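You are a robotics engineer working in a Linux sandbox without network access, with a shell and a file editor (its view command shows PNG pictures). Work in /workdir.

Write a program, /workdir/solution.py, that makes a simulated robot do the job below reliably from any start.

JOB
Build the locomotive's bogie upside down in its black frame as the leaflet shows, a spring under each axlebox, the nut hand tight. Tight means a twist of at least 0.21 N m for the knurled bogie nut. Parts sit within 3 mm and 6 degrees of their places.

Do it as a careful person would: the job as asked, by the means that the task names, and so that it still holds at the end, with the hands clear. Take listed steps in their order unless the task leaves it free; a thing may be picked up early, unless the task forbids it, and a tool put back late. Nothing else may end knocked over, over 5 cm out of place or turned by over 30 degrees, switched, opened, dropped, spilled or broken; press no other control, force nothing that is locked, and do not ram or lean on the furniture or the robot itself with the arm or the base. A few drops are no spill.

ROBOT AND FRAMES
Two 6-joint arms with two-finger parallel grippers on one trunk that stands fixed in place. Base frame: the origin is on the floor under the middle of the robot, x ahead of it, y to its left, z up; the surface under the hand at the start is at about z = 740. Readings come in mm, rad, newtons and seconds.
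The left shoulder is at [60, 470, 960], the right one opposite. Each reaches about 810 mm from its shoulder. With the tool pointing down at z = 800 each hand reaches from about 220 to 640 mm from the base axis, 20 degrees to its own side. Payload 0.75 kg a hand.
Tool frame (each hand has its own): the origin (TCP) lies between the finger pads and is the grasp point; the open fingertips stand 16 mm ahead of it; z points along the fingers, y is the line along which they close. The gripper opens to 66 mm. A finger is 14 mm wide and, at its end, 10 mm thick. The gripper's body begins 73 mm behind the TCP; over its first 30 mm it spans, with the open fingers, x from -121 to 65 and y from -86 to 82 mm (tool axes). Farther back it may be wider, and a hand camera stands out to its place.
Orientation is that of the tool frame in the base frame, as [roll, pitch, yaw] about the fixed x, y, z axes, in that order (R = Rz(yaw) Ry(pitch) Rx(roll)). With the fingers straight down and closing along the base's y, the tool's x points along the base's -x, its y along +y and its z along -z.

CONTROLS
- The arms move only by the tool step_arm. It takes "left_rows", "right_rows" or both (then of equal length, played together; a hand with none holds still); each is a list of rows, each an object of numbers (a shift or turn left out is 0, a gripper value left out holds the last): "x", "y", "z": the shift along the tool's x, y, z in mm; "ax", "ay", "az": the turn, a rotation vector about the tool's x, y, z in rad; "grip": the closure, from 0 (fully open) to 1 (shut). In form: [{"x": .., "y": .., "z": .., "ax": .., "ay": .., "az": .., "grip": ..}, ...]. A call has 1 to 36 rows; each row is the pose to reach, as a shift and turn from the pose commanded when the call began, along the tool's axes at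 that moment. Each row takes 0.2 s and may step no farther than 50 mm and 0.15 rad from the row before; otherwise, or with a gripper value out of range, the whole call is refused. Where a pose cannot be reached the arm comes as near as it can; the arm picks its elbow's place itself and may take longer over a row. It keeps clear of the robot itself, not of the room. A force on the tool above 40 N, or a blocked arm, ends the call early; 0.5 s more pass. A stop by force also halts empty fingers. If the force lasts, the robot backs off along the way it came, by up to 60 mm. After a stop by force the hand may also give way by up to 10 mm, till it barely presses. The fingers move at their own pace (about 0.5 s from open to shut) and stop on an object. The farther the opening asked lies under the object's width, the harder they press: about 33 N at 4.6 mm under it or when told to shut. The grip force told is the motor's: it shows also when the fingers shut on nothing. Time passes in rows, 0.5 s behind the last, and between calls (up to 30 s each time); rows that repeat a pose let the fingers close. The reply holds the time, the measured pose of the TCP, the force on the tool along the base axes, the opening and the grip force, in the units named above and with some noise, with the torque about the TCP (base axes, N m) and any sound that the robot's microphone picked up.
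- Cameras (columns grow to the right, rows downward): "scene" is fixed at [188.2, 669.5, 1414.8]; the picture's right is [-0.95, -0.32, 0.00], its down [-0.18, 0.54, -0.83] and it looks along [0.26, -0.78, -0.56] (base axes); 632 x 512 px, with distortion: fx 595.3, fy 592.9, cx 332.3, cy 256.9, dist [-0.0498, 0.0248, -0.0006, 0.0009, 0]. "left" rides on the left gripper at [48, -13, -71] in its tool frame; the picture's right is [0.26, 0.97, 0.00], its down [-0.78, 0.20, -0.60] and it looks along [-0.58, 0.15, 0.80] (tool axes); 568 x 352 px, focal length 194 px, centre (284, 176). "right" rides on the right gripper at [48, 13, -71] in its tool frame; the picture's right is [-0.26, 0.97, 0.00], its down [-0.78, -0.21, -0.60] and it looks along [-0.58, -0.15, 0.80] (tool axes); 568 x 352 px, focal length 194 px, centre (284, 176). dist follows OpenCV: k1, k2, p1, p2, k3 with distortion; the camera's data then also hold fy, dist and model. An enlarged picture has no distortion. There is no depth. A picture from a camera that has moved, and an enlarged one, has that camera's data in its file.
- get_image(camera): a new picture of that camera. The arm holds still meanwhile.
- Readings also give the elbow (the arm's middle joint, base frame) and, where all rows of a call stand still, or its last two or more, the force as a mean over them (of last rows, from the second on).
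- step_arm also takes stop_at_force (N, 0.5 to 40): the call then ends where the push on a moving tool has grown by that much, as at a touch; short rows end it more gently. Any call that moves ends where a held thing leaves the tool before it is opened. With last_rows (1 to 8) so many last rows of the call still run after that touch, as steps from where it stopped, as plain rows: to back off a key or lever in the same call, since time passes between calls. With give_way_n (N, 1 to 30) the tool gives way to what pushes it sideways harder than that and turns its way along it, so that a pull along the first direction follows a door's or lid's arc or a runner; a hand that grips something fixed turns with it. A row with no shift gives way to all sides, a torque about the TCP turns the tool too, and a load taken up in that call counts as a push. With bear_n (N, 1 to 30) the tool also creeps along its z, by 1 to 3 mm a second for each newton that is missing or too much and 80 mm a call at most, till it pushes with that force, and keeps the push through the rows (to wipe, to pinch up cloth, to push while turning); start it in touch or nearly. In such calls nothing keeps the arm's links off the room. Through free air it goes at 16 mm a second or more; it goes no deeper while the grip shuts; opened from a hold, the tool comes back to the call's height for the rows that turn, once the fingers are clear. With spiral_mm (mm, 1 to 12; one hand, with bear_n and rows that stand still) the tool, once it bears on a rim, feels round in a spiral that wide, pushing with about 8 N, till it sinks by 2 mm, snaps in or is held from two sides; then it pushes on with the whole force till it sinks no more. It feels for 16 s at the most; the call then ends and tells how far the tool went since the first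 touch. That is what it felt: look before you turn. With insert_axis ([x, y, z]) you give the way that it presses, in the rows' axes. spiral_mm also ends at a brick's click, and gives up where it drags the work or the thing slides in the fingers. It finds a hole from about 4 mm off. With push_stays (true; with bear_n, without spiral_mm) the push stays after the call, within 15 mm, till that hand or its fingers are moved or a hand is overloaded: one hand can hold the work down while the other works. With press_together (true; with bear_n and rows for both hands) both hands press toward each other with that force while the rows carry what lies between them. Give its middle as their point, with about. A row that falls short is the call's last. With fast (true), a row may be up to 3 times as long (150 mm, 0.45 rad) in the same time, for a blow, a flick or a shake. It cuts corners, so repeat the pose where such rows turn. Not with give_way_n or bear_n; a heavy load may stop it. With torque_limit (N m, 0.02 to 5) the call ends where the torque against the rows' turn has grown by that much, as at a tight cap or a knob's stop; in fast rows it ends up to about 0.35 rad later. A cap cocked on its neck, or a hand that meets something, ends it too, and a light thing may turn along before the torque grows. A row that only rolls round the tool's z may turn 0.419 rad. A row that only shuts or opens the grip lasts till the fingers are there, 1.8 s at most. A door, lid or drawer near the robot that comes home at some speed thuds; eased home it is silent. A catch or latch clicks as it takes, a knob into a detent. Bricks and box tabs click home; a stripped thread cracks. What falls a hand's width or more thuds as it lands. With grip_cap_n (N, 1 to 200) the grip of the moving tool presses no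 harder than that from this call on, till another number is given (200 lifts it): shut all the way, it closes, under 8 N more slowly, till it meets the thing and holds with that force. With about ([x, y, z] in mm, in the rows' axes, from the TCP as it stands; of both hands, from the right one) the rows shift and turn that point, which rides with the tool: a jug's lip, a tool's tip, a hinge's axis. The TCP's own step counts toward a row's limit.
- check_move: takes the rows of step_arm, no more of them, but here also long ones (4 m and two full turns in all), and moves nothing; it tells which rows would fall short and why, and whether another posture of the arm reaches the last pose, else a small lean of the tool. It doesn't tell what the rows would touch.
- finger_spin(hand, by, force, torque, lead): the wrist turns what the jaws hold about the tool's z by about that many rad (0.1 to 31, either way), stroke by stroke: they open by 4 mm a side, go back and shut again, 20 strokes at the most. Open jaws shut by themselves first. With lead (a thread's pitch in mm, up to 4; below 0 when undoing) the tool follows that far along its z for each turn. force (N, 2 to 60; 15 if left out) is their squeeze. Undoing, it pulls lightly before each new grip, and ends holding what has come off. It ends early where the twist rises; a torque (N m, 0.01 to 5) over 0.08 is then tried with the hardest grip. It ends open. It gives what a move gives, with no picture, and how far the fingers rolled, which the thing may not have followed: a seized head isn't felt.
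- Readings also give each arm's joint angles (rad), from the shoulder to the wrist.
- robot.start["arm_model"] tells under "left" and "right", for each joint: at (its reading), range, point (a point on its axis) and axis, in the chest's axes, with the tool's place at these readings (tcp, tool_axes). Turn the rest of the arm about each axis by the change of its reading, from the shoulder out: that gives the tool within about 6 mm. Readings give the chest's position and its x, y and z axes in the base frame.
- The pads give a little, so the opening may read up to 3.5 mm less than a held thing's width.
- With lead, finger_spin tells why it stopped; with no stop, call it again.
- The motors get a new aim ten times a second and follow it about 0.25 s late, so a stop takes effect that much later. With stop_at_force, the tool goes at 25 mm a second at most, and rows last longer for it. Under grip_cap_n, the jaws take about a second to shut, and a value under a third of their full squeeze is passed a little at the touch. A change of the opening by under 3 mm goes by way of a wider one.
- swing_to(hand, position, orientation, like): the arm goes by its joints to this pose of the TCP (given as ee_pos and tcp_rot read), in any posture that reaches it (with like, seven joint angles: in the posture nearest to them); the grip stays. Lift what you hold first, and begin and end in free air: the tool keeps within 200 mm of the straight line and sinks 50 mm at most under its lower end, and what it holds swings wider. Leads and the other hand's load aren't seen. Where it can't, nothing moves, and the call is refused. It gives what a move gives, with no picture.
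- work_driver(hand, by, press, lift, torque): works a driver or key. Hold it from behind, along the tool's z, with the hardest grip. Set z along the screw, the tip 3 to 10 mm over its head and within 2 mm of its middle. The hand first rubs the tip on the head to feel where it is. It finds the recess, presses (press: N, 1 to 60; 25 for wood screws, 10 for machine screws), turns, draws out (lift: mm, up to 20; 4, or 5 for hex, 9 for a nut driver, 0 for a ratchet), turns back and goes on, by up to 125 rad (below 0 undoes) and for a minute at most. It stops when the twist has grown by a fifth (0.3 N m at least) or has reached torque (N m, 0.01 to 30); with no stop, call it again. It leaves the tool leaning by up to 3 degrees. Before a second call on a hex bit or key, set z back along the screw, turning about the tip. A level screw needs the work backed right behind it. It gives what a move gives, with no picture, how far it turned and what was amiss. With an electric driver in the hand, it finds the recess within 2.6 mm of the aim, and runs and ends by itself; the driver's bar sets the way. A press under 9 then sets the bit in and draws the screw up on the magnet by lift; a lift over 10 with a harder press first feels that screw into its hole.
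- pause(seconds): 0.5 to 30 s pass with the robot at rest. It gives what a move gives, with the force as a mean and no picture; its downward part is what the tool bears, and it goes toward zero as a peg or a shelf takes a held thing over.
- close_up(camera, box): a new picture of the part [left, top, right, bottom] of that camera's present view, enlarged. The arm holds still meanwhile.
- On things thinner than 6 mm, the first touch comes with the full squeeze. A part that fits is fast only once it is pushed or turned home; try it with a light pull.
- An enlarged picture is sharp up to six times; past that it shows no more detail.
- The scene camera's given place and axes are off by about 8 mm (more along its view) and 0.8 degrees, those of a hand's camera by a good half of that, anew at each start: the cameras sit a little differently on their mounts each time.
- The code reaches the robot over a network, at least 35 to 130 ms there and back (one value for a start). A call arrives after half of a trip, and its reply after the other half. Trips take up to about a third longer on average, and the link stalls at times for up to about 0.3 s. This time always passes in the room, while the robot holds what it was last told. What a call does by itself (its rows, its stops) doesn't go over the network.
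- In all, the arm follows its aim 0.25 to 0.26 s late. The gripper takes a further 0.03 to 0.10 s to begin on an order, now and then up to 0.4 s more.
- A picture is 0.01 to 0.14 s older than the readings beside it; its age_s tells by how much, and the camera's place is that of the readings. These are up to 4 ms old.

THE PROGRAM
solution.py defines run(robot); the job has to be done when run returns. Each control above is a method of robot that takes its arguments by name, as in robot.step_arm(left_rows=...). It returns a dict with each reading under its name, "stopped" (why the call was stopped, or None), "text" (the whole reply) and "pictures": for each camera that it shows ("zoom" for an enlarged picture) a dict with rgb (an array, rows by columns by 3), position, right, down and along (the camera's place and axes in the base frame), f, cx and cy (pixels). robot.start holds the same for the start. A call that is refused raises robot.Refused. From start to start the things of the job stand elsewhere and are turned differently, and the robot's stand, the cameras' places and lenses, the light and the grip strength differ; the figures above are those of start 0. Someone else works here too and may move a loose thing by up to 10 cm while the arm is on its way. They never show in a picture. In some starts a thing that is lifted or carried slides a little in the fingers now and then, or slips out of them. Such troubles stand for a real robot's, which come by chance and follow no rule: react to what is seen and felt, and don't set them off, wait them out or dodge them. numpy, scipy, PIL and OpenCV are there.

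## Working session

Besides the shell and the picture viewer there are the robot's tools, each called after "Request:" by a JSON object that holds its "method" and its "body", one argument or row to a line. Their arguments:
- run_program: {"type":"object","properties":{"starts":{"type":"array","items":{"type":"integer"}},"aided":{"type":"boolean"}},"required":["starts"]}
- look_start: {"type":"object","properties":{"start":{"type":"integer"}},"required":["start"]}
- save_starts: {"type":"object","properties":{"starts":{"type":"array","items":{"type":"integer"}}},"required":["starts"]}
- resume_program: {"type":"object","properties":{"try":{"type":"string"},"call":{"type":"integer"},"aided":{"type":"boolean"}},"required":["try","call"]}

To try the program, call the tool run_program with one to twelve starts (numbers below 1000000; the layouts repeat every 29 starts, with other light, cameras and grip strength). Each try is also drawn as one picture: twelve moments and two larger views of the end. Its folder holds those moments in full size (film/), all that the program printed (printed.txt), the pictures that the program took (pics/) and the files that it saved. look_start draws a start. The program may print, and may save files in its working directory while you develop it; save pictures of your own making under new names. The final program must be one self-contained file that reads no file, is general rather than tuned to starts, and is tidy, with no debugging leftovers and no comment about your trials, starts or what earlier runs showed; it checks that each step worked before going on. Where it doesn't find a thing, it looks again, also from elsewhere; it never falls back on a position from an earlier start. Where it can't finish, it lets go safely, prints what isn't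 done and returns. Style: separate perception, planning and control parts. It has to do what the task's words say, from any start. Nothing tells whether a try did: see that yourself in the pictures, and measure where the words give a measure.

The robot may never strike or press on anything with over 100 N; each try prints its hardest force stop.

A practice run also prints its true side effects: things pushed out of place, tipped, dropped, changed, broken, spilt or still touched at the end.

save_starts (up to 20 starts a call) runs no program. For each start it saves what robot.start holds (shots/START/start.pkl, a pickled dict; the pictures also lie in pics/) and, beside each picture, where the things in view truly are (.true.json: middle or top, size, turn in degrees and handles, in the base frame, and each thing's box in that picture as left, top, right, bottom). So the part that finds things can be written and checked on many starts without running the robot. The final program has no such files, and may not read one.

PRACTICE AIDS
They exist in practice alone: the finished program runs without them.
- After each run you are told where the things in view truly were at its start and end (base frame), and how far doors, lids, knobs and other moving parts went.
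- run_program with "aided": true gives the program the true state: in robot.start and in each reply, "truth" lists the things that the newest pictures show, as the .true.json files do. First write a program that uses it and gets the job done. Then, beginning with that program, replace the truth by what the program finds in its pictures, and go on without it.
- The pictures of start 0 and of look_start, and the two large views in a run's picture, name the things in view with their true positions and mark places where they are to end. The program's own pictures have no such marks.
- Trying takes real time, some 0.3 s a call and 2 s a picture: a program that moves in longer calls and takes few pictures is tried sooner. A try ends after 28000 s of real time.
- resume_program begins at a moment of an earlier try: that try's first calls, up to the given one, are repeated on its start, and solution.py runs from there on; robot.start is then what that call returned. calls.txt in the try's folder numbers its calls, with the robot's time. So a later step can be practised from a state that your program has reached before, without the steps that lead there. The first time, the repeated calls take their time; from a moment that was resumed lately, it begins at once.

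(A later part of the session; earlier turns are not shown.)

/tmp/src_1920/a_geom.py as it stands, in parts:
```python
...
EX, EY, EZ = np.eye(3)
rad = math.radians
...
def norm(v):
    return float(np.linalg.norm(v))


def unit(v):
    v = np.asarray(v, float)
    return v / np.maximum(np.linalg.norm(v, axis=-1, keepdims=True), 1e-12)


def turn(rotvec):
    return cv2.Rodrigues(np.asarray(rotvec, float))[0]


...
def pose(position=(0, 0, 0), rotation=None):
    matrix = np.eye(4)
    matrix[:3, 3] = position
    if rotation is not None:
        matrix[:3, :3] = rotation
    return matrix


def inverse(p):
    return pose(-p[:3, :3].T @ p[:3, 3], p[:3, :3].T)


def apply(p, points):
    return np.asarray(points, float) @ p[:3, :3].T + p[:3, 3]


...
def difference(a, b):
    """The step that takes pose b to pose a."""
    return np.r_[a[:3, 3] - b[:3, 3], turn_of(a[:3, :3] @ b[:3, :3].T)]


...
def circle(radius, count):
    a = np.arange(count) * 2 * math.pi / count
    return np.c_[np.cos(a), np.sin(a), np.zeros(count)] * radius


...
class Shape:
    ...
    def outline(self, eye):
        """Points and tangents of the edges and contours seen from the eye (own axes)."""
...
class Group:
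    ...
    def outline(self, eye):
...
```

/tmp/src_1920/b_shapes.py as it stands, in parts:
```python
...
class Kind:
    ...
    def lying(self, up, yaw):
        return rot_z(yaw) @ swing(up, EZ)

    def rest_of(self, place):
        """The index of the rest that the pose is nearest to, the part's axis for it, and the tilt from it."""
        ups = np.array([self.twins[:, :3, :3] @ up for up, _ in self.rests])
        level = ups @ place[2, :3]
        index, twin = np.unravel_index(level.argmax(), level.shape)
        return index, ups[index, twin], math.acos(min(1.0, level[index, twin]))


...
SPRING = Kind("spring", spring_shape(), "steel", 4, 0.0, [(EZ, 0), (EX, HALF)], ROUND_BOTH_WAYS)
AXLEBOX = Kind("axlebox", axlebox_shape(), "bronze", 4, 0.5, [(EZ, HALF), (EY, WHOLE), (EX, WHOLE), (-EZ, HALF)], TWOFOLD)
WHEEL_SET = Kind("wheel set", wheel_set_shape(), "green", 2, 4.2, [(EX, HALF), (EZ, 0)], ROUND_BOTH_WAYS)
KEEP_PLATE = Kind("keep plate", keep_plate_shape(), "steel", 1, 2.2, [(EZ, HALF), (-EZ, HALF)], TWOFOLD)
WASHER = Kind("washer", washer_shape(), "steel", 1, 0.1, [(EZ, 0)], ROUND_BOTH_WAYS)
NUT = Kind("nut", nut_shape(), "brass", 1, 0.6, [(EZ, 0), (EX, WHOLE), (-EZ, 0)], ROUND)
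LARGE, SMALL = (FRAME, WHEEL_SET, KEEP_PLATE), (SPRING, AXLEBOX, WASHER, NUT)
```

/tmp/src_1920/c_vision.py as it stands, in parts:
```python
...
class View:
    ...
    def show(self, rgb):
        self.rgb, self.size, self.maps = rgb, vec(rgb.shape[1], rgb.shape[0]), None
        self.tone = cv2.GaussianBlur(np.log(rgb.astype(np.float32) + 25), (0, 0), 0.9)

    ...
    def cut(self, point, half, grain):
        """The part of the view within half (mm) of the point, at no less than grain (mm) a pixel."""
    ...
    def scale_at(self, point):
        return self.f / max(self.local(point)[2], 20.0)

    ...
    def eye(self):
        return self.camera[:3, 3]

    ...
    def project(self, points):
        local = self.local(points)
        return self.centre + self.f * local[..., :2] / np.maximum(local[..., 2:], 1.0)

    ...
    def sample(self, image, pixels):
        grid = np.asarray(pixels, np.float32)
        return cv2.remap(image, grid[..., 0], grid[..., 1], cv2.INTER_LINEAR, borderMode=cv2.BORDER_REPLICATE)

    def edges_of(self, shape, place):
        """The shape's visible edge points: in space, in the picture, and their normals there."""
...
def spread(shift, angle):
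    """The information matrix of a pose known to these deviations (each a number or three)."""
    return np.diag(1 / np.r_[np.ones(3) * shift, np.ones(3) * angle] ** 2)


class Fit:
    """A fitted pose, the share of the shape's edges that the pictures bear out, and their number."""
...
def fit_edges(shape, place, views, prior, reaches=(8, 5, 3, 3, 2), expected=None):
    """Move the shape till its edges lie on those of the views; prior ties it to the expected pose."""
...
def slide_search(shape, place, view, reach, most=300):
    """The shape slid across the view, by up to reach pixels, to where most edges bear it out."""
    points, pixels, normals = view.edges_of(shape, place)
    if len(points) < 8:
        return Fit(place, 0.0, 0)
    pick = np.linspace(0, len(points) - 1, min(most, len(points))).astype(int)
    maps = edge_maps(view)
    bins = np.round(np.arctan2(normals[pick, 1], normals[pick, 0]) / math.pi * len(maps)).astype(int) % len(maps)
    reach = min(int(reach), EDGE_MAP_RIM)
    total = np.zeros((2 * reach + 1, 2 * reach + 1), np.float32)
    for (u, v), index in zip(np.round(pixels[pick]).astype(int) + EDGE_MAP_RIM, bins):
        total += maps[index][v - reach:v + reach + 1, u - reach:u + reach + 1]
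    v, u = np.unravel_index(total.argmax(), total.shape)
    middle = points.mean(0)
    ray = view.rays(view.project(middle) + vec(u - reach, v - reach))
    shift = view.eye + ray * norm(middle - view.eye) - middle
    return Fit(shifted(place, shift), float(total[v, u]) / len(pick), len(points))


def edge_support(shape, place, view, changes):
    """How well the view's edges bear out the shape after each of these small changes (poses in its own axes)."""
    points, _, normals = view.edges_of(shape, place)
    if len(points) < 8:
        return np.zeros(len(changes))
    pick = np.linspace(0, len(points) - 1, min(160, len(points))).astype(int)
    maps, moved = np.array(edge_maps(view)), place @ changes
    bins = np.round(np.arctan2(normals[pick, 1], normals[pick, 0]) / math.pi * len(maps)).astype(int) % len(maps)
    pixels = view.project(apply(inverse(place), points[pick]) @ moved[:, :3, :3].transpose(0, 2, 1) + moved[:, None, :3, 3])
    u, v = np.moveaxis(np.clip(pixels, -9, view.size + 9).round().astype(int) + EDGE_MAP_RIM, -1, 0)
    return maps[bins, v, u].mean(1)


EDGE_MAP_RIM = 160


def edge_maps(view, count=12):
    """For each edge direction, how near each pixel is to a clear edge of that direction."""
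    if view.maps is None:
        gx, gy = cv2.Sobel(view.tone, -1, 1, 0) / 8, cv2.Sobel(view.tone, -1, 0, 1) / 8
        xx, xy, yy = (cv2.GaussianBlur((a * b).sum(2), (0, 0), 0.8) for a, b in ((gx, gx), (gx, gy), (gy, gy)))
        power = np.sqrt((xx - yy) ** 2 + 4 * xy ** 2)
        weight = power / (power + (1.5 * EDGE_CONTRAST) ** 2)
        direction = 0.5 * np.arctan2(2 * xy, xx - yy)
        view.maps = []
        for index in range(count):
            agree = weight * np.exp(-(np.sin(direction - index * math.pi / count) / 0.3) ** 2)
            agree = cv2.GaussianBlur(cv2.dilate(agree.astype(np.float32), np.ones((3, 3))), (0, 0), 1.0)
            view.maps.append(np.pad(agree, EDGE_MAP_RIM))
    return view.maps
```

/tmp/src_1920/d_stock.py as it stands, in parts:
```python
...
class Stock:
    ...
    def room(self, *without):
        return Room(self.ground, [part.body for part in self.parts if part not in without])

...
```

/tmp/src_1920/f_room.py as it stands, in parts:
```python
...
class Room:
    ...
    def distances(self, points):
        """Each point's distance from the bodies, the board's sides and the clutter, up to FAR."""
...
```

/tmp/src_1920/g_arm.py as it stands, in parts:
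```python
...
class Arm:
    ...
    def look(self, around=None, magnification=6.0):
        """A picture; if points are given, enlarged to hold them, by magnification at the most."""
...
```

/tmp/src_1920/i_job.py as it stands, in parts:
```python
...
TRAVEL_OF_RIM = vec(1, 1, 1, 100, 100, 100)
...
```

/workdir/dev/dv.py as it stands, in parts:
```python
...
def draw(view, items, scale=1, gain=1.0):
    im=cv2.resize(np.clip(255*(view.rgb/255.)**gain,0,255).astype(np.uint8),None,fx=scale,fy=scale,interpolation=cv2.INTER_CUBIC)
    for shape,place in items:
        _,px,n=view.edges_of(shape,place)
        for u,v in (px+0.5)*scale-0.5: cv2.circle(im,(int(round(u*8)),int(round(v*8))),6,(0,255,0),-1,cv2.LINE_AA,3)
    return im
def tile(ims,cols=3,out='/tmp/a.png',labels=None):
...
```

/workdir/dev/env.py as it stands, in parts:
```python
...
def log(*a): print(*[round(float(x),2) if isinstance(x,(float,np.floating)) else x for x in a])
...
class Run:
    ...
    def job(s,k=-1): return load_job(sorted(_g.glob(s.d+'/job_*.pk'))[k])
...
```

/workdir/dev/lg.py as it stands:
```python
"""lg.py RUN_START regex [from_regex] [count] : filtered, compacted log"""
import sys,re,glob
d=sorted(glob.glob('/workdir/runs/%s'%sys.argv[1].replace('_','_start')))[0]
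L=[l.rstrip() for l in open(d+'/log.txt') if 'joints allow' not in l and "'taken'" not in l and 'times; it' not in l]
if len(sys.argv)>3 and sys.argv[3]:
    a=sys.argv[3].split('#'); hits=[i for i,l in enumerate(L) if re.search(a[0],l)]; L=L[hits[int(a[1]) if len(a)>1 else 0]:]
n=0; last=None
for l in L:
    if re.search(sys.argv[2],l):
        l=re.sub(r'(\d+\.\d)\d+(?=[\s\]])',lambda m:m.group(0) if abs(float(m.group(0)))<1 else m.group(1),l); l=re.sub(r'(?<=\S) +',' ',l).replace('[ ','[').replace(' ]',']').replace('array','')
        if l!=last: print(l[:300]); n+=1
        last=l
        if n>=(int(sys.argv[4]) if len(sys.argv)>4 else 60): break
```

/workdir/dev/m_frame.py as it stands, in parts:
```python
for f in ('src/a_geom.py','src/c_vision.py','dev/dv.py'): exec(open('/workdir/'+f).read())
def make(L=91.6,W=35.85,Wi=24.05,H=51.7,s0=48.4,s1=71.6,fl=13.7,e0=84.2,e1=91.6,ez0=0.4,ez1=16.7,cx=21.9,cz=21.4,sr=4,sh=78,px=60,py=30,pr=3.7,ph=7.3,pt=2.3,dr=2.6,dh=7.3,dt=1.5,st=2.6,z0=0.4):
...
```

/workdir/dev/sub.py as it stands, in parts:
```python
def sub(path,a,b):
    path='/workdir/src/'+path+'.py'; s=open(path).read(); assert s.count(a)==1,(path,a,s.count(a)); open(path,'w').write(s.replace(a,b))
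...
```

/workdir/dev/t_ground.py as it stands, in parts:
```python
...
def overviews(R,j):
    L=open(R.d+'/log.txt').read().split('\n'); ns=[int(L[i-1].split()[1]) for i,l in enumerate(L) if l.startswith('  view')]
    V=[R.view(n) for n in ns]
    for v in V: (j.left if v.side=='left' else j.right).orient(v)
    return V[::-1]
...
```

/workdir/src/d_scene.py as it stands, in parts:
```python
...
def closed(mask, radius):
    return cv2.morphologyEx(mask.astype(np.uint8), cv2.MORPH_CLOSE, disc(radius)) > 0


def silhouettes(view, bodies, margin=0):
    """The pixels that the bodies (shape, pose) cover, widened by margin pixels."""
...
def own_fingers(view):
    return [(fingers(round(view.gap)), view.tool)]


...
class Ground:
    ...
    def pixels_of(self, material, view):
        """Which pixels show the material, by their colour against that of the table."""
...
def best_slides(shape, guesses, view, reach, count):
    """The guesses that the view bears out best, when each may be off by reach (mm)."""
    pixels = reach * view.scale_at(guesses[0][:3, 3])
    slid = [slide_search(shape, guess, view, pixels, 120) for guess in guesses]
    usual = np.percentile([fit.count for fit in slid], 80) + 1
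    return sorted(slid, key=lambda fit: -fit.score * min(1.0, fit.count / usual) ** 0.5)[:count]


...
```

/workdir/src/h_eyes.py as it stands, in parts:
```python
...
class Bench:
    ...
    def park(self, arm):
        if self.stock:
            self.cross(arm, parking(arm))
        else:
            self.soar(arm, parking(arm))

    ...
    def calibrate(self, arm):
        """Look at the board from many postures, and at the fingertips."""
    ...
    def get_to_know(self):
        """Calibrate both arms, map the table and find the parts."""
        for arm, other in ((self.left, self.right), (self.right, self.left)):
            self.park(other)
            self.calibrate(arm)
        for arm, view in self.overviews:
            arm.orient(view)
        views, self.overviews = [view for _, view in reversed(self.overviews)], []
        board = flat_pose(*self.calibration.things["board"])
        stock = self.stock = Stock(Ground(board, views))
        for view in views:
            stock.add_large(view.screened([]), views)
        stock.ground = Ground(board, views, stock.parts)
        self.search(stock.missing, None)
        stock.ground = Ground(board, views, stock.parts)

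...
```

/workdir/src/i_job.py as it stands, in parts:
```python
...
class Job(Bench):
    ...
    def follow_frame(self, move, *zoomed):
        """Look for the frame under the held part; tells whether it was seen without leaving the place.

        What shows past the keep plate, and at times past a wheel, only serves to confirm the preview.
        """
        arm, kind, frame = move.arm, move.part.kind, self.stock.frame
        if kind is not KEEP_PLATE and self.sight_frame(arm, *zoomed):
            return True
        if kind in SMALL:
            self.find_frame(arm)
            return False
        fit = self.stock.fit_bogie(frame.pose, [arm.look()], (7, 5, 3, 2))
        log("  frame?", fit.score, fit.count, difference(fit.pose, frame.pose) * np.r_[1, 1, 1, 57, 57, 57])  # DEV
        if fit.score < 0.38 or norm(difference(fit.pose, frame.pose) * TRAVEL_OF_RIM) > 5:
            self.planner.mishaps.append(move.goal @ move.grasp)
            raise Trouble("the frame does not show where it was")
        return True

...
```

View /tmp/a.png

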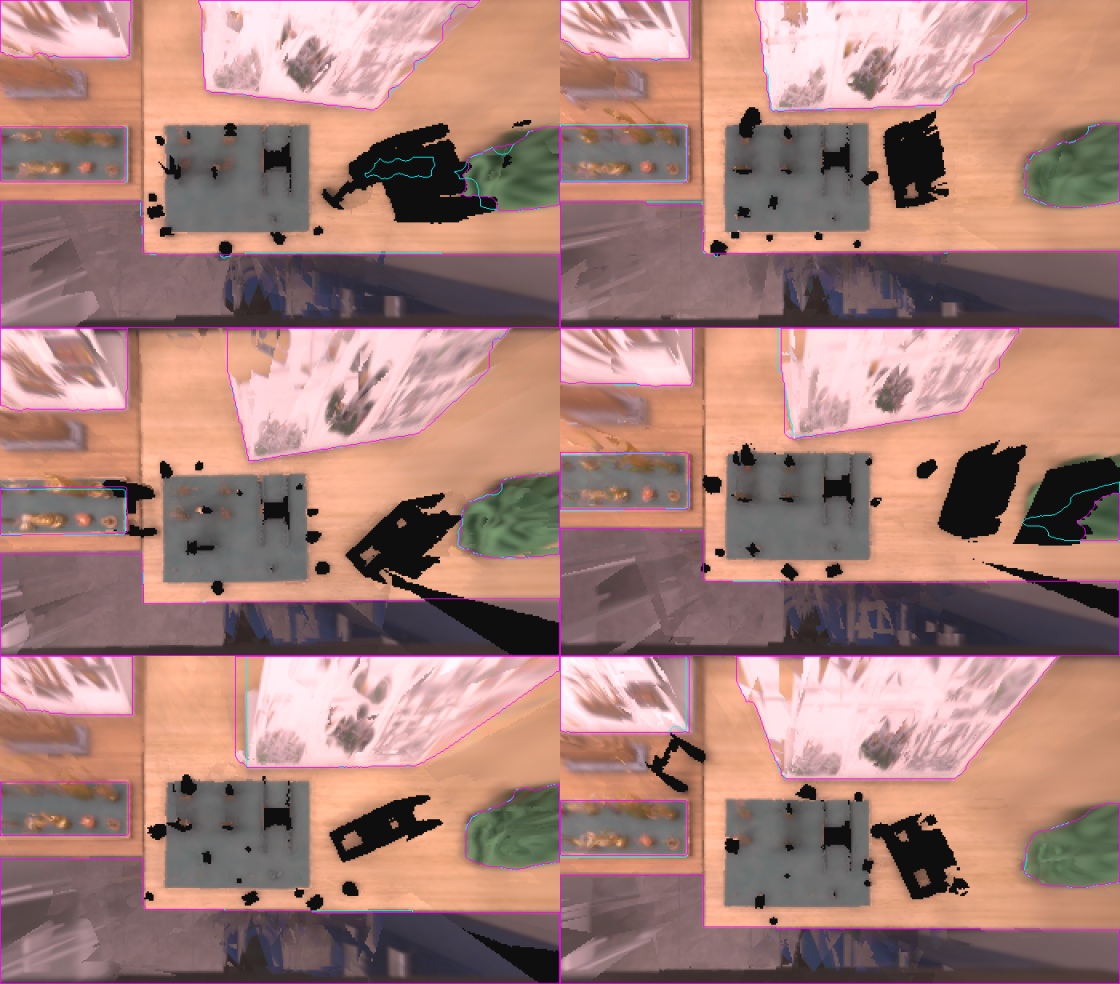

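```bash
cd /workdir; for r in 050_1 050_3 050_5 050_9 051_2 051_4 051_8 051_11 051_12; do echo $r; python3 dev/lg.py $r 'frame\?|does not show' | cut -c1-90 | awk '{printf "%s | ", $0} END {print ""}' | sed 's/frame?//g; s/  */ /g' | cut -c1-1300; done; cat src/g_arm.py
```

```text
050_1
 0.57 838 [-0.5 0.1 0.92 -0.02 0.2 -0.14] | 0.58 870 [-0.4 -0.12 0.3 -0.14 0.02 -0.02] | 0.56 767 [-0.53 0.16 0.64 -0.08 0.1 -0.03] | 
050_3
 0.69 737 [-0.54 0.15 0.19 0.26 0.39 -0.02] | 0.65 1126 [0.24 -0.23 0.74 -0.54 -0.01 0.05] | 0.63 1340 [0.16 0.11 0.16 -0.06 -0.09 0.06] | 
050_5
 0.61 608 [0.11 0.08 -1.1 0.38 -0.14 0.22] | 0.58 793 [-0.11 -0.48 0.41 -0.47 0.34 0.11] | 0.6 1154 [-0.01 -0.36 -0.03 -0.42 0.26 0.09] | 
050_9
 0.62 1015 [0.3 -0.71 -0.66 -0.68 -0.31 -0.16] | 0.61 954 [0.02 -0.57 -0.43 -0.21 -0.42 -0.08] | 
051_2
 0.61 2060 [0.14 -0.02 0.18 -0.14 -0.28 -0.28] | 0.57 1387 [-0.35 0. -0.47 0.15 -0.3 -0.36] | 0.56 1685 [-0.04 -0.62 0.46 -0.48 -0.51 -0.44] | 
051_4
 0.68 662 [-0.24 -0.19 0.15 0.5 0.36 0.38] | 0.62 580 [-0.39 -0.7 0.34 -0.05 0.6 0.08] | 
051_8
 0.55 1177 [-0.73 -0.69 -1.2 -0.74 -0.19 0.06] | 0.54 966 [-0.34 -0.21 -0.62 -0.02 -0.5 0.18] | 
051_11
 0.0 0 [0. 0. 0. 0. 0. 0.] | TROUBLE the frame does not show where it was | 0.59 708 [-0.91 -0.02 0.72 0.3 0.58 0.21] | 0.62 971 [-0.52 -0.35 0.13 -0.04 0.52 -0.01] | 
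051_12
 0.0 0 [0. 0. 0. 0. 0. 0.] | TROUBLE the frame does not show where it was | 0.54 451 [0.32 2.2 -0. 1.4 0.97 0.08] | 0.62 276 [1.2 3.3 0.37 1.7 1.1 0.03] | TROUBLE the frame does not show where it was | 0.57 1310 [-0.39 0.23 0.5 0.26 0.34 0.09] | 0.57 1383 [0.13 -0.07 0.22 -0.29 -0.01 0.11] | 

# ======================================================================================
# Control: one arm, its gripper and its camera
# ======================================================================================

ROW_TIME, MOST_ROWS = 0.2, 36
CLEAR_PIXEL = (284, 80)
BRISK, CARRYING, STEADY, GENTLE = 170.0, 130.0, 70.0, 25.0
PLAY = vec(2.2, 13.0, 5.5, 2.5, 3.0, 3.3) / 1000
DROOP = vec(0, 0.08, 0.02, 0, 0, 0) / 1000
LOAD_DROOP, LOAD_PLAY = vec(0, 7, 1, 9, 16, 0) / 1e6, vec(0, 3.3, 0.5, 1.7, 3, 0) / 1e6
DRAG, FORCE_LIMIT = vec(0, -13.0, 24.0, 0, 0, 0), 38.0
LEAST_TURN = vec(1.0, 1.5, 3.0, 5.0, 1.5, 6.0) / 1000


class Trouble(Exception):
    """A step did not go as planned."""


class Stopped(Trouble):
    """A move was cut short."""


def camera_pose(picture):
    axes = np.array([picture["right"], picture["down"], picture["along"]]).T
    return pose(picture["position"], Rotation.from_matrix(axes).as_matrix())


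class Arm:
    """Moves one tool through true poses, making up for the joints' offsets and friction."""

    def __init__(self, robot, side):
        self.robot, self.side = robot, side
        start = robot.start
        self.chain = Chain(vec(*start["chest position"]) + start["arm_model"][side]["point"][1])
        self.offsets, self.trim = np.zeros(6), np.zeros(6)
        self.take(start)
        self.aim = self.chain.tool(self.read)
        self.nominal_mount = inverse(self.aim) @ camera_pose(start["pictures"][side])
        self.mount = self.nominal_mount
        self.sag, self.heading, self.load = vec(0, 0.033, 0.008, 0, 0, 0), np.zeros(6), 0.0
        self.picture_size = vec(*start["pictures"][side]["rgb"].shape[1::-1])
        self.lens = {key: start["pictures"][side][key] for key in ("f", "cx", "cy")}

    def take(self, reply):
        axes = Rotation.from_euler("xyz", reply[self.side + "_tcp_rot"]).as_matrix()
        self.read = self.chain.joints(pose(reply[self.side + "_ee_pos"], axes))
        self.gap = reply[self.side + "_finger_gap"]
        self.reply = reply

    @property
    def tool(self):
        return self.chain.tool(self.read + self.trim + self.offsets)

    @property
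    def overloaded(self):
        return overload(self.read, self.load) > 0.15

    def stalls_on(self, tools):
        """Tells whether the shoulder would have to lift more than it can on the way through the poses."""
        path = self.chain.joints(np.array([self.tool] + list(tools)))
        return np.maximum(-np.diff(path[:, 1]), 0) @ (overload(path[1:], self.load) > 0.15) > 0.01

    # ---- moving ----

    def play_rows(self, aims, grip=None, **options):
        """Send the aims, in as many calls as it takes."""
        for first in range(0, len(aims), MOST_ROWS):
            batch, back, rows = aims[first:first + MOST_ROWS], inverse(self.aim), []
            for aim in batch:
                step = back @ aim
                rows.append(dict(zip(("x", "y", "z", "ax", "ay", "az"), map(float, np.r_[step[:3, 3], turn_of(step)]))))
                if grip is not None:
                    rows[-1]["grip"] = float(grip)
            try:
                self.take(self.robot.step_arm(**{self.side + "_rows": rows}, **options))
            except self.robot.Refused as refusal:
                raise Stopped(f"a move was refused: {refusal}") from None
            self.aim = batch[-1]
            log("      rows", STATE["calls"], self.side, len(rows), "STOP" if self.reply["stopped"] else "", self.tool[:3, 3], self.gap)  # DEV
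            short = [key for key in self.reply if "out of reach" in key]
            if self.reply["stopped"] or short:
                self.lose_aim()
                raise Stopped(self.reply["stopped"] or short[0])

    def lose_aim(self):
        self.aim = self.chain.tool(self.read)

    def lead(self, q):
        """How far each joint's aim has to lie beyond its angle, against weight and friction."""
        lift = self.chain.rates(q)[2]
        return self.sag + (DROOP + self.load * LOAD_DROOP) * lift + self.heading * (PLAY + self.load * LOAD_PLAY * np.abs(lift))

    def drive(self, way, trust):
        """Take the joints through the angles, each with its lead.

        A joint that has next to no way to go keeps its aim. Trust is the weight that the lag
        seen at the end gets in the estimate of the sag.
        """
        aim, last, moved, aims = self.chain.joints(self.aim), self.read.copy(), np.zeros(6, bool), [self.aim]
        for index, q in enumerate(way):
            ahead = way[min(index + 2, len(way) - 1)] - last
            going = np.abs(ahead) > LEAST_TURN
            self.heading[going], last[going] = np.sign(ahead)[going], q[going]
            moved |= going
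            aim = np.where(moved, q + self.lead(q), aim)
            aims += line(aims[-1], self.chain.tool(aim), 48, 0.145)
        self.play_rows(aims[1:])
        note_lag(self, aim, moved, trust, way)  # DEV
        self.sag += trust * moved * (aim - self.read - self.lead(self.read))

    def bear(self, load):
        """Take up or hand over a weight (N) without moving."""
        aim, change = self.chain.joints(self.aim), (load - self.load) * LOAD_DROOP * self.chain.rates(self.read)[2]
        self.load = load
        if np.abs(change).max() > 0.002:
            self.play_rows([self.chain.tool(aim + share * change) for share in (0.5, 1)])

    def follow(self, tools, speed=STEADY, trust=0.8):
        """Go through the poses, easing in and out, and slowing at corners and where the joints' drag
        would be read as a blow."""
        path = np.vstack([self.read, self.chain.joints(np.array(tools)) - self.trim - self.offsets])
        here = [self.chain.tool(q) for q in path]
        steps = np.array([difference(b, a) for a, b in zip(here, here[1:])])
        lengths, angles = np.linalg.norm(steps[:, :3], axis=1), np.linalg.norm(steps[:, 3:], axis=1)
        bends = np.r_[0, np.linalg.norm(np.diff(steps[:, :3] / np.maximum(lengths, 3)[:, None], axis=0), axis=1)]
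        drag = np.abs(np.diff(path, axis=0) @ DRAG) * leverage(path[1:]) * (1 + 0.1 * self.load)
        spare = np.maximum(FORCE_LIMIT - false_force(path[1:], self.load), 5)
        times = np.max([lengths / speed, angles / min(0.6, speed / 200), drag / spare], 0)
        clock = np.cumsum(np.r_[0, times + bends * speed / 600 + 1e-6])
        count = math.ceil(clock[-1] / ROW_TIME)
        moments = np.arange(1, count + 1) / count * clock[-1]
        moments = np.r_[moments[0] / 8, moments[:-1], moments[-1] - moments[0] / 4, moments[-1]]
        self.drive(np.array([np.interp(moments, clock, column) for column in path.T]).T, trust)

    def go_straight(self, goal, speed=STEADY, trust=0.8):
        self.follow([self.chain.within_reach(tool) for tool in line(self.tool, goal)], speed, trust)

    def creep(self, shift, trust=0.45):
        """Shift the tool by a few millimetres with three joints only, so that the others stay stuck."""
        rates = self.chain.rates(self.read)
        lifter = 2 if self.overloaded else 1
        used = max(([0, lifter, 4], [0, lifter, 3]), key=lambda used: abs(np.linalg.det(rates[:, used])))
        rates, step = rates[:, used], np.zeros(6)
        step[used] = np.linalg.solve(rates.T @ rates + 100 * np.eye(3), rates.T @ shift)
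        count = max(2, math.ceil(norm(shift) / GENTLE / ROW_TIME))
        self.drive([self.read + step * k / count for k in range(1, count + 1)], trust)

    def ease(self, point, aside=0.7, above=0.9, stride=4.0, rounds=10):
        """Creep to the point, to within so much aside and above, or till something bars the way down.

        Tells how far above the point the tool has ended.
        """
        stalls = 0
        for _ in range(rounds):
            start, sag = self.tool[:3, 3], self.sag.copy()
            way = point - start
            if norm(way[:2]) < aside and -2 * above < -way[2] < above or stalls == 2:
                break
            way[2] = np.clip(way[2], -stride, stride) if not -2 * above < -way[2] < above else 0
            self.creep(way)
            barred = way[2] < -0.8 and start[2] - self.tool[2, 3] < -0.25 * way[2]
            stalls = stalls + 1 if barred else 0
            if barred and way[2] < -2:
                self.sag = sag
            log("    ease", way, point - self.tool[:3, 3], self.reply[self.side + "_force"], stalls)  # DEV
        return self.tool[2, 3] - point[2]

    def heave(self, height):
        """Creep straight up, pulling the harder the longer the tool stays down."""
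        goal, aim = self.tool[:3, 3] + height * EZ, self.chain.joints(self.aim)
        self.heading[1:3] = -0.6 if self.overloaded else -1, -1
        aim[1:3] = (self.read + self.lead(self.read))[1:3]
        self.play_rows([self.chain.tool(aim)] * 2)
        for _ in range(10):
            way = goal - self.tool[:3, 3]
            if way[2] < 2:
                return
            self.creep(np.clip(way, -5, 5), trust=0.9)
            log("    heave", goal - self.tool[:3, 3], self.reply[self.side + "_force"])  # DEV
        raise Trouble("the part does not come up")

    def roll(self, angle, step=0.4, **options):
        """Turn the last joint alone."""
        count = 1 + int(abs(angle) / step)
        self.play_rows([self.aim @ pose(rotation=rot_z(angle * k / count)) for k in range(1, count + 1)], **options)

    def open_to(self, gap):
        self.play_rows([self.aim] * 2, grip=np.clip(1 - gap / OPENING, 0, 1))

    # ---- looking ----

    def camera_at(self, tool):
        return tool @ self.mount

    def facing(self, target, axes, distance, pixel=CLEAR_PIXEL):
        """The tool pose with these axes whose camera has the target at that pixel and distance."""
        ray = unit(vec(pixel[0] - self.lens["cx"], pixel[1] - self.lens["cy"], self.lens["f"]))
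        return pose(target - axes @ apply(self.mount, distance * ray), axes)

    def look(self, around=None, magnification=6.0):
        """A picture; if points are given, enlarged to hold them, by magnification at the most."""
        if around is None:
            picture = self.robot.get_image(camera=self.side)["pictures"][self.side]
        else:
            local = apply(inverse(self.camera_at(self.tool)), np.atleast_2d(around))
            pixels = vec(self.lens["cx"], self.lens["cy"]) + self.lens["f"] * local[:, :2] / np.maximum(local[:, 2:], 20)
            pixels = np.clip(pixels, 0, self.picture_size)
            half = self.picture_size / 2 * np.clip((np.ptp(pixels, axis=0) / self.picture_size).max(), 1 / magnification, 1)
            middle = np.clip((pixels.min(0) + pixels.max(0)) / 2, half, self.picture_size - half)
            box = [float(v) for v in np.r_[middle - half, middle + half]]
            picture = self.robot.close_up(camera=self.side, box=box)["pictures"]["zoom"]
        shown = self.chain.joints(camera_pose(picture) @ inverse(self.nominal_mount))
        self.trim = shown - self.read
        view = View(picture, None)
        view.joints, view.gap, view.side = shown, self.gap, self.side
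        self.orient(view)
        keep_view(view, picture)  # DEV
        return view

    def orient(self, view):
        """Give the view its camera's pose and the fingers that screen it, by the present calibration."""
        view.tool = self.chain.tool(view.joints + self.offsets)
        view.camera = self.camera_at(view.tool)
        view.screens = [(fingers(round(view.gap)), view.tool, 0.8)]
```

```bash
cd /workdir; sed -n '/^class Kind/,$p' src/b_shapes.py; grep -n "^def \|^class \|    def " src/a_geom.py | tr '\n' ' ' | cut -c1-1800; python3 dev/lg.py 051_8 'LOST|view|spot|doubt' 'LOST nut' 14; ls runs/051_start8 runs/048_start5 | grep job | tr '\n' ' '
```

```text
class Kind:
    """A sort of part.

    rests lists the ways it can lie, the wanted one first: the part's axis that then points up, and
    the span of turns on the table that look different. twins are the turns that leave it the same.
    """

    def __init__(self, name, shape, material, count, weight, rests, twins):
        self.name, self.shape, self.material, self.count = name, shape, material, count
        self.weight, self.rests = weight, rests
        self.twins = np.array([pose(rotation=twin) for twin in twins])

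    def lying(self, up, yaw):
        return rot_z(yaw) @ swing(up, EZ)

    def rest_of(self, place):
        """The index of the rest that the pose is nearest to, the part's axis for it, and the tilt from it."""
        ups = np.array([self.twins[:, :3, :3] @ up for up, _ in self.rests])
        level = ups @ place[2, :3]
        index, twin = np.unravel_index(level.argmax(), level.shape)
        return index, ups[index, twin], math.acos(min(1.0, level[index, twin]))


HALF, WHOLE = math.pi, 2 * math.pi
TWOFOLD = [np.eye(3), rot_z(HALF)]
ROUND = [rot_z(rad(a)) for a in range(0, 360, 15)]
ROUND_BOTH_WAYS = ROUND + [twin @ rot_x(HALF) for twin in ROUND]

FRAME = Kind("frame", frame_shape(), "red", 1, 10.0, [(EZ, HALF)], TWOFOLD)
SPRING = Kind("spring", spring_shape(), "steel", 4, 0.0, [(EZ, 0), (EX, HALF)], ROUND_BOTH_WAYS)
AXLEBOX = Kind("axlebox", axlebox_shape(), "bronze", 4, 0.5, [(EZ, HALF), (EY, WHOLE), (EX, WHOLE), (-EZ, HALF)], TWOFOLD)
WHEEL_SET = Kind("wheel set", wheel_set_shape(), "green", 2, 4.2, [(EX, HALF), (EZ, 0)], ROUND_BOTH_WAYS)
KEEP_PLATE = Kind("keep plate", keep_plate_shape(), "steel", 1, 2.2, [(EZ, HALF), (-EZ, HALF)], TWOFOLD)
WASHER = Kind("washer", washer_shape(), "steel", 1, 0.1, [(EZ, 0)], ROUND_BOTH_WAYS)
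NUT = Kind("nut", nut_shape(), "brass", 1, 0.6, [(EZ, 0), (EX, WHOLE), (-EZ, 0)], ROUND)
LARGE, SMALL = (FRAME, WHEEL_SET, KEEP_PLATE), (SPRING, AXLEBOX, WASHER, NUT)
21:def vec(*values): 25:def norm(v): 29:def unit(v): 34:def turn(rotvec): 38:def turn_of(matrix): 42:def rot_x(a): 47:def rot_y(a): 52:def rot_z(a): 57:def pose(position=(0, 0, 0), rotation=None): 65:def inverse(p): 69:def apply(p, points): 73:def shifted(p, shift): 77:def nudged(p, step): 82:def difference(a, b): 87:def blend(a, b, share): 91:def angle_between(a, b): 95:def swing(a, b): 103:def wrap(angle): 107:def circle(radius, count): 112:def corners(low, high): 117:class Shape: 122:    def __init__(self, spacing): 127:    def line(self, a, b): 132:    def curve(self, points, tangents): 136:    def ring(self, radius, place): 140:    def solid(self, points, edges=True): 149:    def box(self, low, high, edges=True): 152:    def lathe(self, profile, place=np.eye(4), rings=None): 163:    def finish(self): 181:    def heights(self, points, chosen=slice(None)): 187:    def distance(self, points): 191:    def hides(self, points, eye, grown=-SKIN): 206:    def outline(self, eye): 221:class Group: 224:    def __init__(self, bodies): 227:    def outline(self, eye): 
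LOST nut [509.5 -374.7 861.6]
    view 209 f 464
    view 210 f 1166
  spot nut [537.4 -329.1 754.] 0.31 [538.3 -338.8 749.]
    view 211 f 447
    view 212 f 1166
  spot nut [507.2 -316.2 754.] 0.48 [503.9 -319.7 753.9]
    view 213 f 391
    view 214 f 407
    view 215 f 462
    view 216 f 633
  doubt nut [503.9 -319.7 753.9] 0.48 0.0
    view 217 f 474
    view 218 f 432
job_0075.pk job_0104.pk job_0129.pk job_0158.pk job_0201.pk job_0229.pk job_0260.pk job_0295.pk job_0301trouble.pk job_0309trouble.pk job_0318trouble.pk job_0325trouble.pk job_0374.pk job_0417.pk job_0480.pk job_0510trouble.pk job_0549trouble.pk job_0104.pk job_0141.pk job_0195.pk job_0248.pk job_0300.pk job_0338.pk job_0369.pk job_0401trouble.pk job_0461.pk job_0515.pk job_0556.pk job_0572trouble.pk job_0736.pk job_0782.pk job_0810.pk job_0821trouble.pk 
```

```bash
cd /workdir; cat > /tmp/e2.py <<'EOF'
exec(open('dev/sub.py').read())
# overviews from the parking poses
sub('h_eyes','''            self.park(other)
            self.calibrate(arm)''','''            self.park(other)
            self.overviews.append((other, other.look()))
            self.calibrate(arm)''')
sub('i_job','''        if fit.score < 0.38 or norm(difference(fit.pose, frame.pose) * TRAVEL_OF_RIM) > 5:''',
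'''        if fit.count > 60 and (fit.score < 0.38 or norm(difference(fit.pose, frame.pose)[:2]) > 6):''')
sub('c_vision','''    bins = np.round(np.arctan2(normals[pick, 1], normals[pick, 0]) / math.pi * len(maps)).astype(int) % len(maps)
    reach = min(int(reach), EDGE_MAP_RIM)
    total = np.zeros((2 * reach + 1, 2 * reach + 1), np.float32)
    for (u, v), index in zip(np.round(pixels[pick]).astype(int) + EDGE_MAP_RIM, bins):''','''    reach = min(int(reach), EDGE_MAP_RIM)
    total = np.zeros((2 * reach + 1, 2 * reach + 1), np.float32)
    for (u, v), index in zip(np.round(pixels[pick]).astype(int) + EDGE_MAP_RIM, map_for(normals[pick])):''')
sub('c_vision','''    bins = np.round(np.arctan2(normals[pick, 1], normals[pick, 0]) / math.pi * len(maps)).astype(int) % len(maps)
    pixels = view.project''','''    pixels = view.project''')
sub('c_vision','return maps[bins, v, u].mean(1)','return maps[map_for(normals[pick]), v, u].mean(1)')
sub('c_vision','''EDGE_MAP_RIM = 160


def edge_maps(view, count=12):''','''EDGE_MAP_RIM, EDGE_MAP_COUNT = 160, 12


def map_for(normals):
    return np.round(np.arctan2(normals[:, 1], normals[:, 0]) / math.pi * EDGE_MAP_COUNT).astype(int) % EDGE_MAP_COUNT


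def edge_maps(view):''')
sub('c_vision','''        for index in range(count):
            agree = weight * np.exp(-(np.sin(direction - index * math.pi / count) / 0.3) ** 2)''','''        for index in range(EDGE_MAP_COUNT):
            agree = weight * np.exp(-(np.sin(direction - index * math.pi / EDGE_MAP_COUNT) / 0.3) ** 2)''')
s=open('src/c_vision.py').read()
open('src/c_vision.py','w').write(s+'''

def discount(view, bodies):
    """Rub the edges of the known bodies out of the view's edge maps."""
    maps, screened = edge_maps(view), view.screened(bodies)
    for shape, place in bodies:
        _, pixels, normals = screened.edges_of(shape, place)
        for (u, v), index in zip(pixels.round().astype(int) + EDGE_MAP_RIM, map_for(normals)):
            for near in range(index - 1, index + 2):
                cv2.circle(maps[near % EDGE_MAP_COUNT], (int(u), int(v)), 3, 0, -1)
''')
open('src/d_stray.py','w').write('''
# ======================================================================================
# Perception: a part that has fallen onto the bogie
# ======================================================================================

OVER_BOGIE = np.stack(np.meshgrid(np.arange(-110, 111, 3), np.arange(-70, 71, 3), np.arange(3, 95, 3)), -1).reshape(-1, 3)
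TUMBLED = spread(8, 0.25)


def attitudes(kind):
    """The ways in which a part may have come to lie on other things."""
    tilts = [np.eye(3)] + [turn(axis) for axis in circle(rad(24), 6)]
    if kind is WASHER:
        tilts += [turn(axis) for angle in (46, 68, 90) for axis in circle(rad(angle), 16)]
    step = rad(9 if kind in LARGE else 15)
    return [tilt @ kind.lying(up, yaw) for up, span in kind.rests for yaw in np.arange(0, max(span, 0.01), step) for tilt in tilts]


class Hunt:
    """Looks for a part of the kind on the bogie, in views of it from several sides."""

    def __init__(self, kind, views, stock):
        self.kind, self.views, self.stock, self.bodies = kind, views, stock, stock.room().bodies
        self.alike = [part.body for part in stock.parts if part.kind.material == kind.material]

    def cue(self, view):
        """How much each pixel's surroundings suggest the part: by their colour, or by edges that nothing explains."""
        kind, size = self.kind, 0.42 * self.kind.shape.radius * view.scale_at(self.stock.frame.middle + 40 * EZ)
        mask = self.stock.ground.pixels_of(kind.material, view) & ~silhouettes(view, own_fingers(view), 3)
        if kind is WASHER:
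            view = copy.copy(view)
            view.maps = None
            discount(view, self.bodies)
            mask = closed(mask, 3) * np.max(view.maps, 0)[EDGE_MAP_RIM:-EDGE_MAP_RIM, EDGE_MAP_RIM:-EDGE_MAP_RIM]
        else:
            mask &= ~silhouettes(view, [body for body in self.alike], 2)
        return np.pad(cv2.GaussianBlur(mask.astype(np.float32), (0, 0), size)[1:-1, 1:-1], 1)

    def spots(self):
        """The places that two views at least suggest."""
        frame = self.stock.frame
        if self.kind in LARGE:
            return [frame.middle + height * EZ for height in (40, 75)]
        points, spots = apply(frame.pose, OVER_BOGIE), []
        cues = np.sort([view.sample(self.cue(view), view.project(points).reshape(-1, 31, 2)).ravel() for view in self.views], 0)
        merit = np.sqrt(cues[-2] * cues.mean(0))
        while len(spots) < 3 and merit.max() > 0.12:
            spots.append(points[merit.argmax()])
            log("  cue", apply(inverse(frame.pose), spots[-1]), merit.max())  # DEV
            merit[np.linalg.norm((points - spots[-1]) * (1, 1, 0.4), axis=1) < 1.3 * self.kind.shape.radius] = 0
        return spots

    def fits_near(self, spot):
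        """Fits to all the views that start from the best guesses of each."""
        shape, small = self.kind.shape, self.kind in SMALL
        reach = 0.5 * shape.radius + 3 if small else 70
        coarse, fine = ([view.cut(spot, shape.radius + reach + 15, shape.radius / cells) for view in self.views] for cells in (36, 64))
        for view in coarse:
            discount(view, self.bodies)
        for view in coarse:
            for guess in best_slides(shape, [pose(spot, axes) for axes in attitudes(self.kind)], view, reach, 3):
                place = fit_edges(shape, guess.pose, [view], spread((8, 8, 3), 0.25), (4, 3)).pose
                ray = unit(place[:3, 3] - view.eye) @ place[:3, :3]
                changes = np.array([pose(shift * ray) for shift in np.linspace(-1, 1, 41) * (14 if small else 35)])
                place = place @ changes[sum(edge_support(shape, place, other, changes) for other in coarse).argmax()]
                place = fit_edges(shape, place, coarse, TUMBLED, (4, 3, 2)).pose
                yield self.judged(fit_edges(shape, place, [view.screened(self.bodies) for view in fine], TUMBLED, (4, 3, 2, 2)), fine)

    def judged(self, fit, views):
        """The fit, with a score that also counts how much of the part shows, and in what colour."""
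        shape, whole, coloured = self.kind.shape, 0, []
        for view in views:
            whole += len(shape.outline(apply(inverse(fit.pose), view.eye))[0])
            inside = silhouettes(view, [(shape, fit.pose)])
            coloured.append((self.stock.ground.pixels_of(self.kind.material, view) & inside).sum() / (inside.sum() + 1))
        sunk = -self.stock.room().distances(apply(fit.pose, 0.7 * shape.vertices)).min()
        fit.parts = fit.score, fit.count / whole, max(coloured), sunk  # DEV
        fit.score *= min(1.0, fit.count / (0.5 * whole)) * min(1.0, max(coloured) / (0.2 if self.kind is WHEEL_SET else 0.5))
        return fit

    def best(self):
        fits = [fit for spot in self.spots() for fit in self.fits_near(spot)]
        return max(fits, key=lambda fit: fit.score, default=Fit(pose(), 0.0, 0))
''')
EOF
python3 /tmp/e2.py; cat dev/build.py | head -30; grep -n "BOGIE_HALF\|^RIM\|^FIXTURES" src/b_shapes.py; cat > /tmp/t1.py <<'EOF'
exec(open('/workdir/dev/env.py').read())
R=Run('051_8'); R.show([209,211,213,214,215,216,217,218],4,280,overlay=False)
EOF
python3 /tmp/t1.py
```

```text
"""python3 dev/build.py [final | EXPERIMENT.py]"""
import glob,sys,re
arg=sys.argv[1] if len(sys.argv)>1 else None
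text=''.join(open(f).read()+'\n' for f in sorted(glob.glob('/workdir/src/*.py')))
if arg=='final':
    text=''.join(l for l in text.splitlines(True) if not l.rstrip().endswith('# DEV'))
    text=re.sub(r'\n{4,}','\n\n\n',text).rstrip()+'\n'
else:
    text=text.replace('job = Job(robot)','job = resumed(robot)')
    text+=open('/workdir/dev/devlib.py').read()
    for arg in sys.argv[1:]:
        if arg.endswith('.pk'): text=text.replace('RESUME = None  #R','RESUME = %r'%glob.glob('/workdir/runs/'+arg.replace('_','_start',1))[0])
        else: text+='\n'+open(arg).read()
compile(text,'solution.py','exec')
open('/workdir/solution.py','w').write(text); print(len(text.splitlines()),'lines')
9:PLATE_TOP, SLOT_FLOOR, STUD_TOP, BOGIE_HALF = 52.0, 14.0, 78.0, vec(99, 53)
```

View /tmp/a.png

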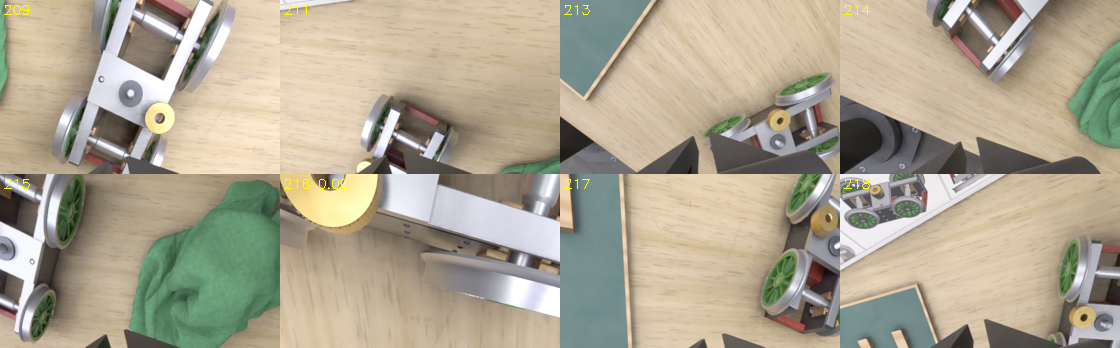

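```bash
cd /workdir; cat > /tmp/t1.py <<'EOF'
exec(open('/workdir/dev/env.py').read())
R=Run('051_8'); j=R.job(-1); S=j.stock
S.parts=[p for p in S.parts if p.kind is not NUT]
for kind in (NUT,WASHER,SPRING,AXLEBOX,KEEP_PLATE,WHEEL_SET):
    t=time.time(); H=Hunt(kind,[R.view(n) for n in (209,213,218)],S); F=[f for s in H.spots() for f in H.fits_near(s)]
    for f in sorted(F,key=lambda f:-f.score)[:3]: print(kind.name,round(f.score,2),np.round(f.parts,2),apply(inverse(S.frame.pose),f.pose[:3,3]),kind.rest_of(f.pose)[0],round(np.degrees(kind.rest_of(f.pose)[2])))
    print(time.time()-t)
EOF
python3 /tmp/t1.py; python3 dev/lg.py 048_5 'LOST|view|TROUBLE|PLAN' 'LOST keep' 12 | cut -c1-120
```

```text
  cue [ -8. -34.  72.] 0.89
  cue [-11. -19.  33.] 0.65
  cue [ 10. -19.  24.] 0.53
nut 0.76 [ 0.76  0.96  0.9  -0.34] [ -8.37 -33.68  66.96] 0 3
nut 0.76 [ 0.76  0.96  0.9  -0.33] [ -8.38 -33.68  66.96] 0 3
nut 0.76 [ 0.76  0.96  0.9  -0.33] [ -8.38 -33.68  66.96] 0 3
6.101063013076782
  cue [-59. -10.  45.] 0.69
  cue [-59.   8.  45.] 0.68
  cue [-65.  20.  21.] 0.55
washer 0.5 [0.56 0.44 1.   5.09] [-59.5   -5.05  43.76] 0 65
washer 0.45 [0.6  0.37 1.   4.85] [-59.92   4.11  43.11] 0 62
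washer 0.41 [0.43 0.48 1.   5.52] [-58.74 -11.85  47.27] 0 86
4.041250705718994
  cue [-59.  -4.  45.] 0.95
  cue [-62.   8.  33.] 0.88
  cue [-32. -46.  57.] 0.82
spring 0.51 [0.6  0.42 0.64 1.96] [-38.06 -49.08  41.25] 1 16
spring 0.49 [0.61 0.4  0.64 1.98] [-38.22 -49.06  41.04] 1 16
spring 0.49 [0.58 0.42 0.83 3.52] [-36.12 -46.81  57.92] 1 19
4.1808717250823975
  cue [-38. -10.  54.] 0.28
  cue [-53.   5.   9.] 0.22
  cue [-29.  17.  21.] 0.17
axlebox 0.32 [ 0.32  0.66  0.78 -4.18] [-34.98  -6.91  44.04] 2 18
axlebox 0.29 [ 0.29  0.64  0.57 -5.1 ] [-40.55   8.23   9.54] 1 28
axlebox 0.29 [ 0.29  0.76  0.61 -1.37] [-40.23   9.37  17.65] 1 37
18.274049043655396
keep plate 0.17 [0.21 0.57 0.41 0.91] [ 10.47 -39.83  41.94] 1 32
keep plate 0.16 [ 0.39  0.2   0.67 -1.2 ] [12.91 64.74 76.61] 1 10
keep plate 0.15 [0.2  0.56 0.38 3.15] [-34.3  -38.49   2.47] 0 26
6.360909461975098
wheel set 0.18 [0.35 0.29 0.18 5.2 ] [-18.64   2.01  28.5 ] 0 19
wheel set 0.18 [0.33 0.45 0.12 5.2 ] [-27.26  -6.48  36.57] 0 21
wheel set 0.13 [0.26 0.33 0.15 5.11] [ 39.26 -10.81  62.41] 0 20
6.939325571060181
LOST keep plate [474.8 -491.8 967.8]
    view 150 f 194
    view 151 f 456
    view 152 f 194
    view 153 f 448
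    view 154 f 194
    view 155 f 411
    view 156 f 194
    view 157 f 468
    view 158 f 194
    view 159 f 455
    view 160 f 194
```

```bash
cd /workdir; cat > /tmp/t1.py <<'EOF'
exec(open('/workdir/dev/env.py').read())
R=Run('048_5'); j=R.job(-1); S=j.stock
S.parts=[p for p in S.parts if p.kind is not KEEP_PLATE]
kind=KEEP_PLATE; V=[R.view(n) for n in (151,153,157)]
t=time.time(); H=Hunt(kind,V,S); F=sorted([f for s in H.spots() for f in H.fits_near(s)],key=lambda f:-f.score)
for f in F[:6]: print(kind.name,round(f.score,2),np.round(f.parts,2),apply(inverse(S.frame.pose),f.pose[:3,3]),kind.rest_of(f.pose)[0],round(np.degrees(kind.rest_of(f.pose)[2])))
print(time.time()-t)
tile([draw(R.view(n),[(kind.shape,F[0].pose)],0.6,0.7) for n in (151,153,155,157,159,161)],3)
EOF
python3 /tmp/t1.py
```

```text
keep plate 0.73 [0.84 0.44 0.95 0.04] [-34.24  15.23  73.77] 0 22
keep plate 0.72 [0.82 0.44 0.94 0.09] [-34.22  15.22  73.46] 0 22
keep plate 0.72 [0.82 0.44 0.94 0.09] [-34.22  15.22  73.46] 0 22
keep plate 0.69 [0.84 0.41 0.94 0.32] [-35.31  15.76  71.6 ] 1 23
keep plate 0.68 [0.82 0.42 0.95 0.34] [-35.31  15.82  71.43] 1 22
keep plate 0.68 [0.82 0.42 0.95 0.34] [-35.3   15.83  71.45] 1 22
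9.641047239303589
```

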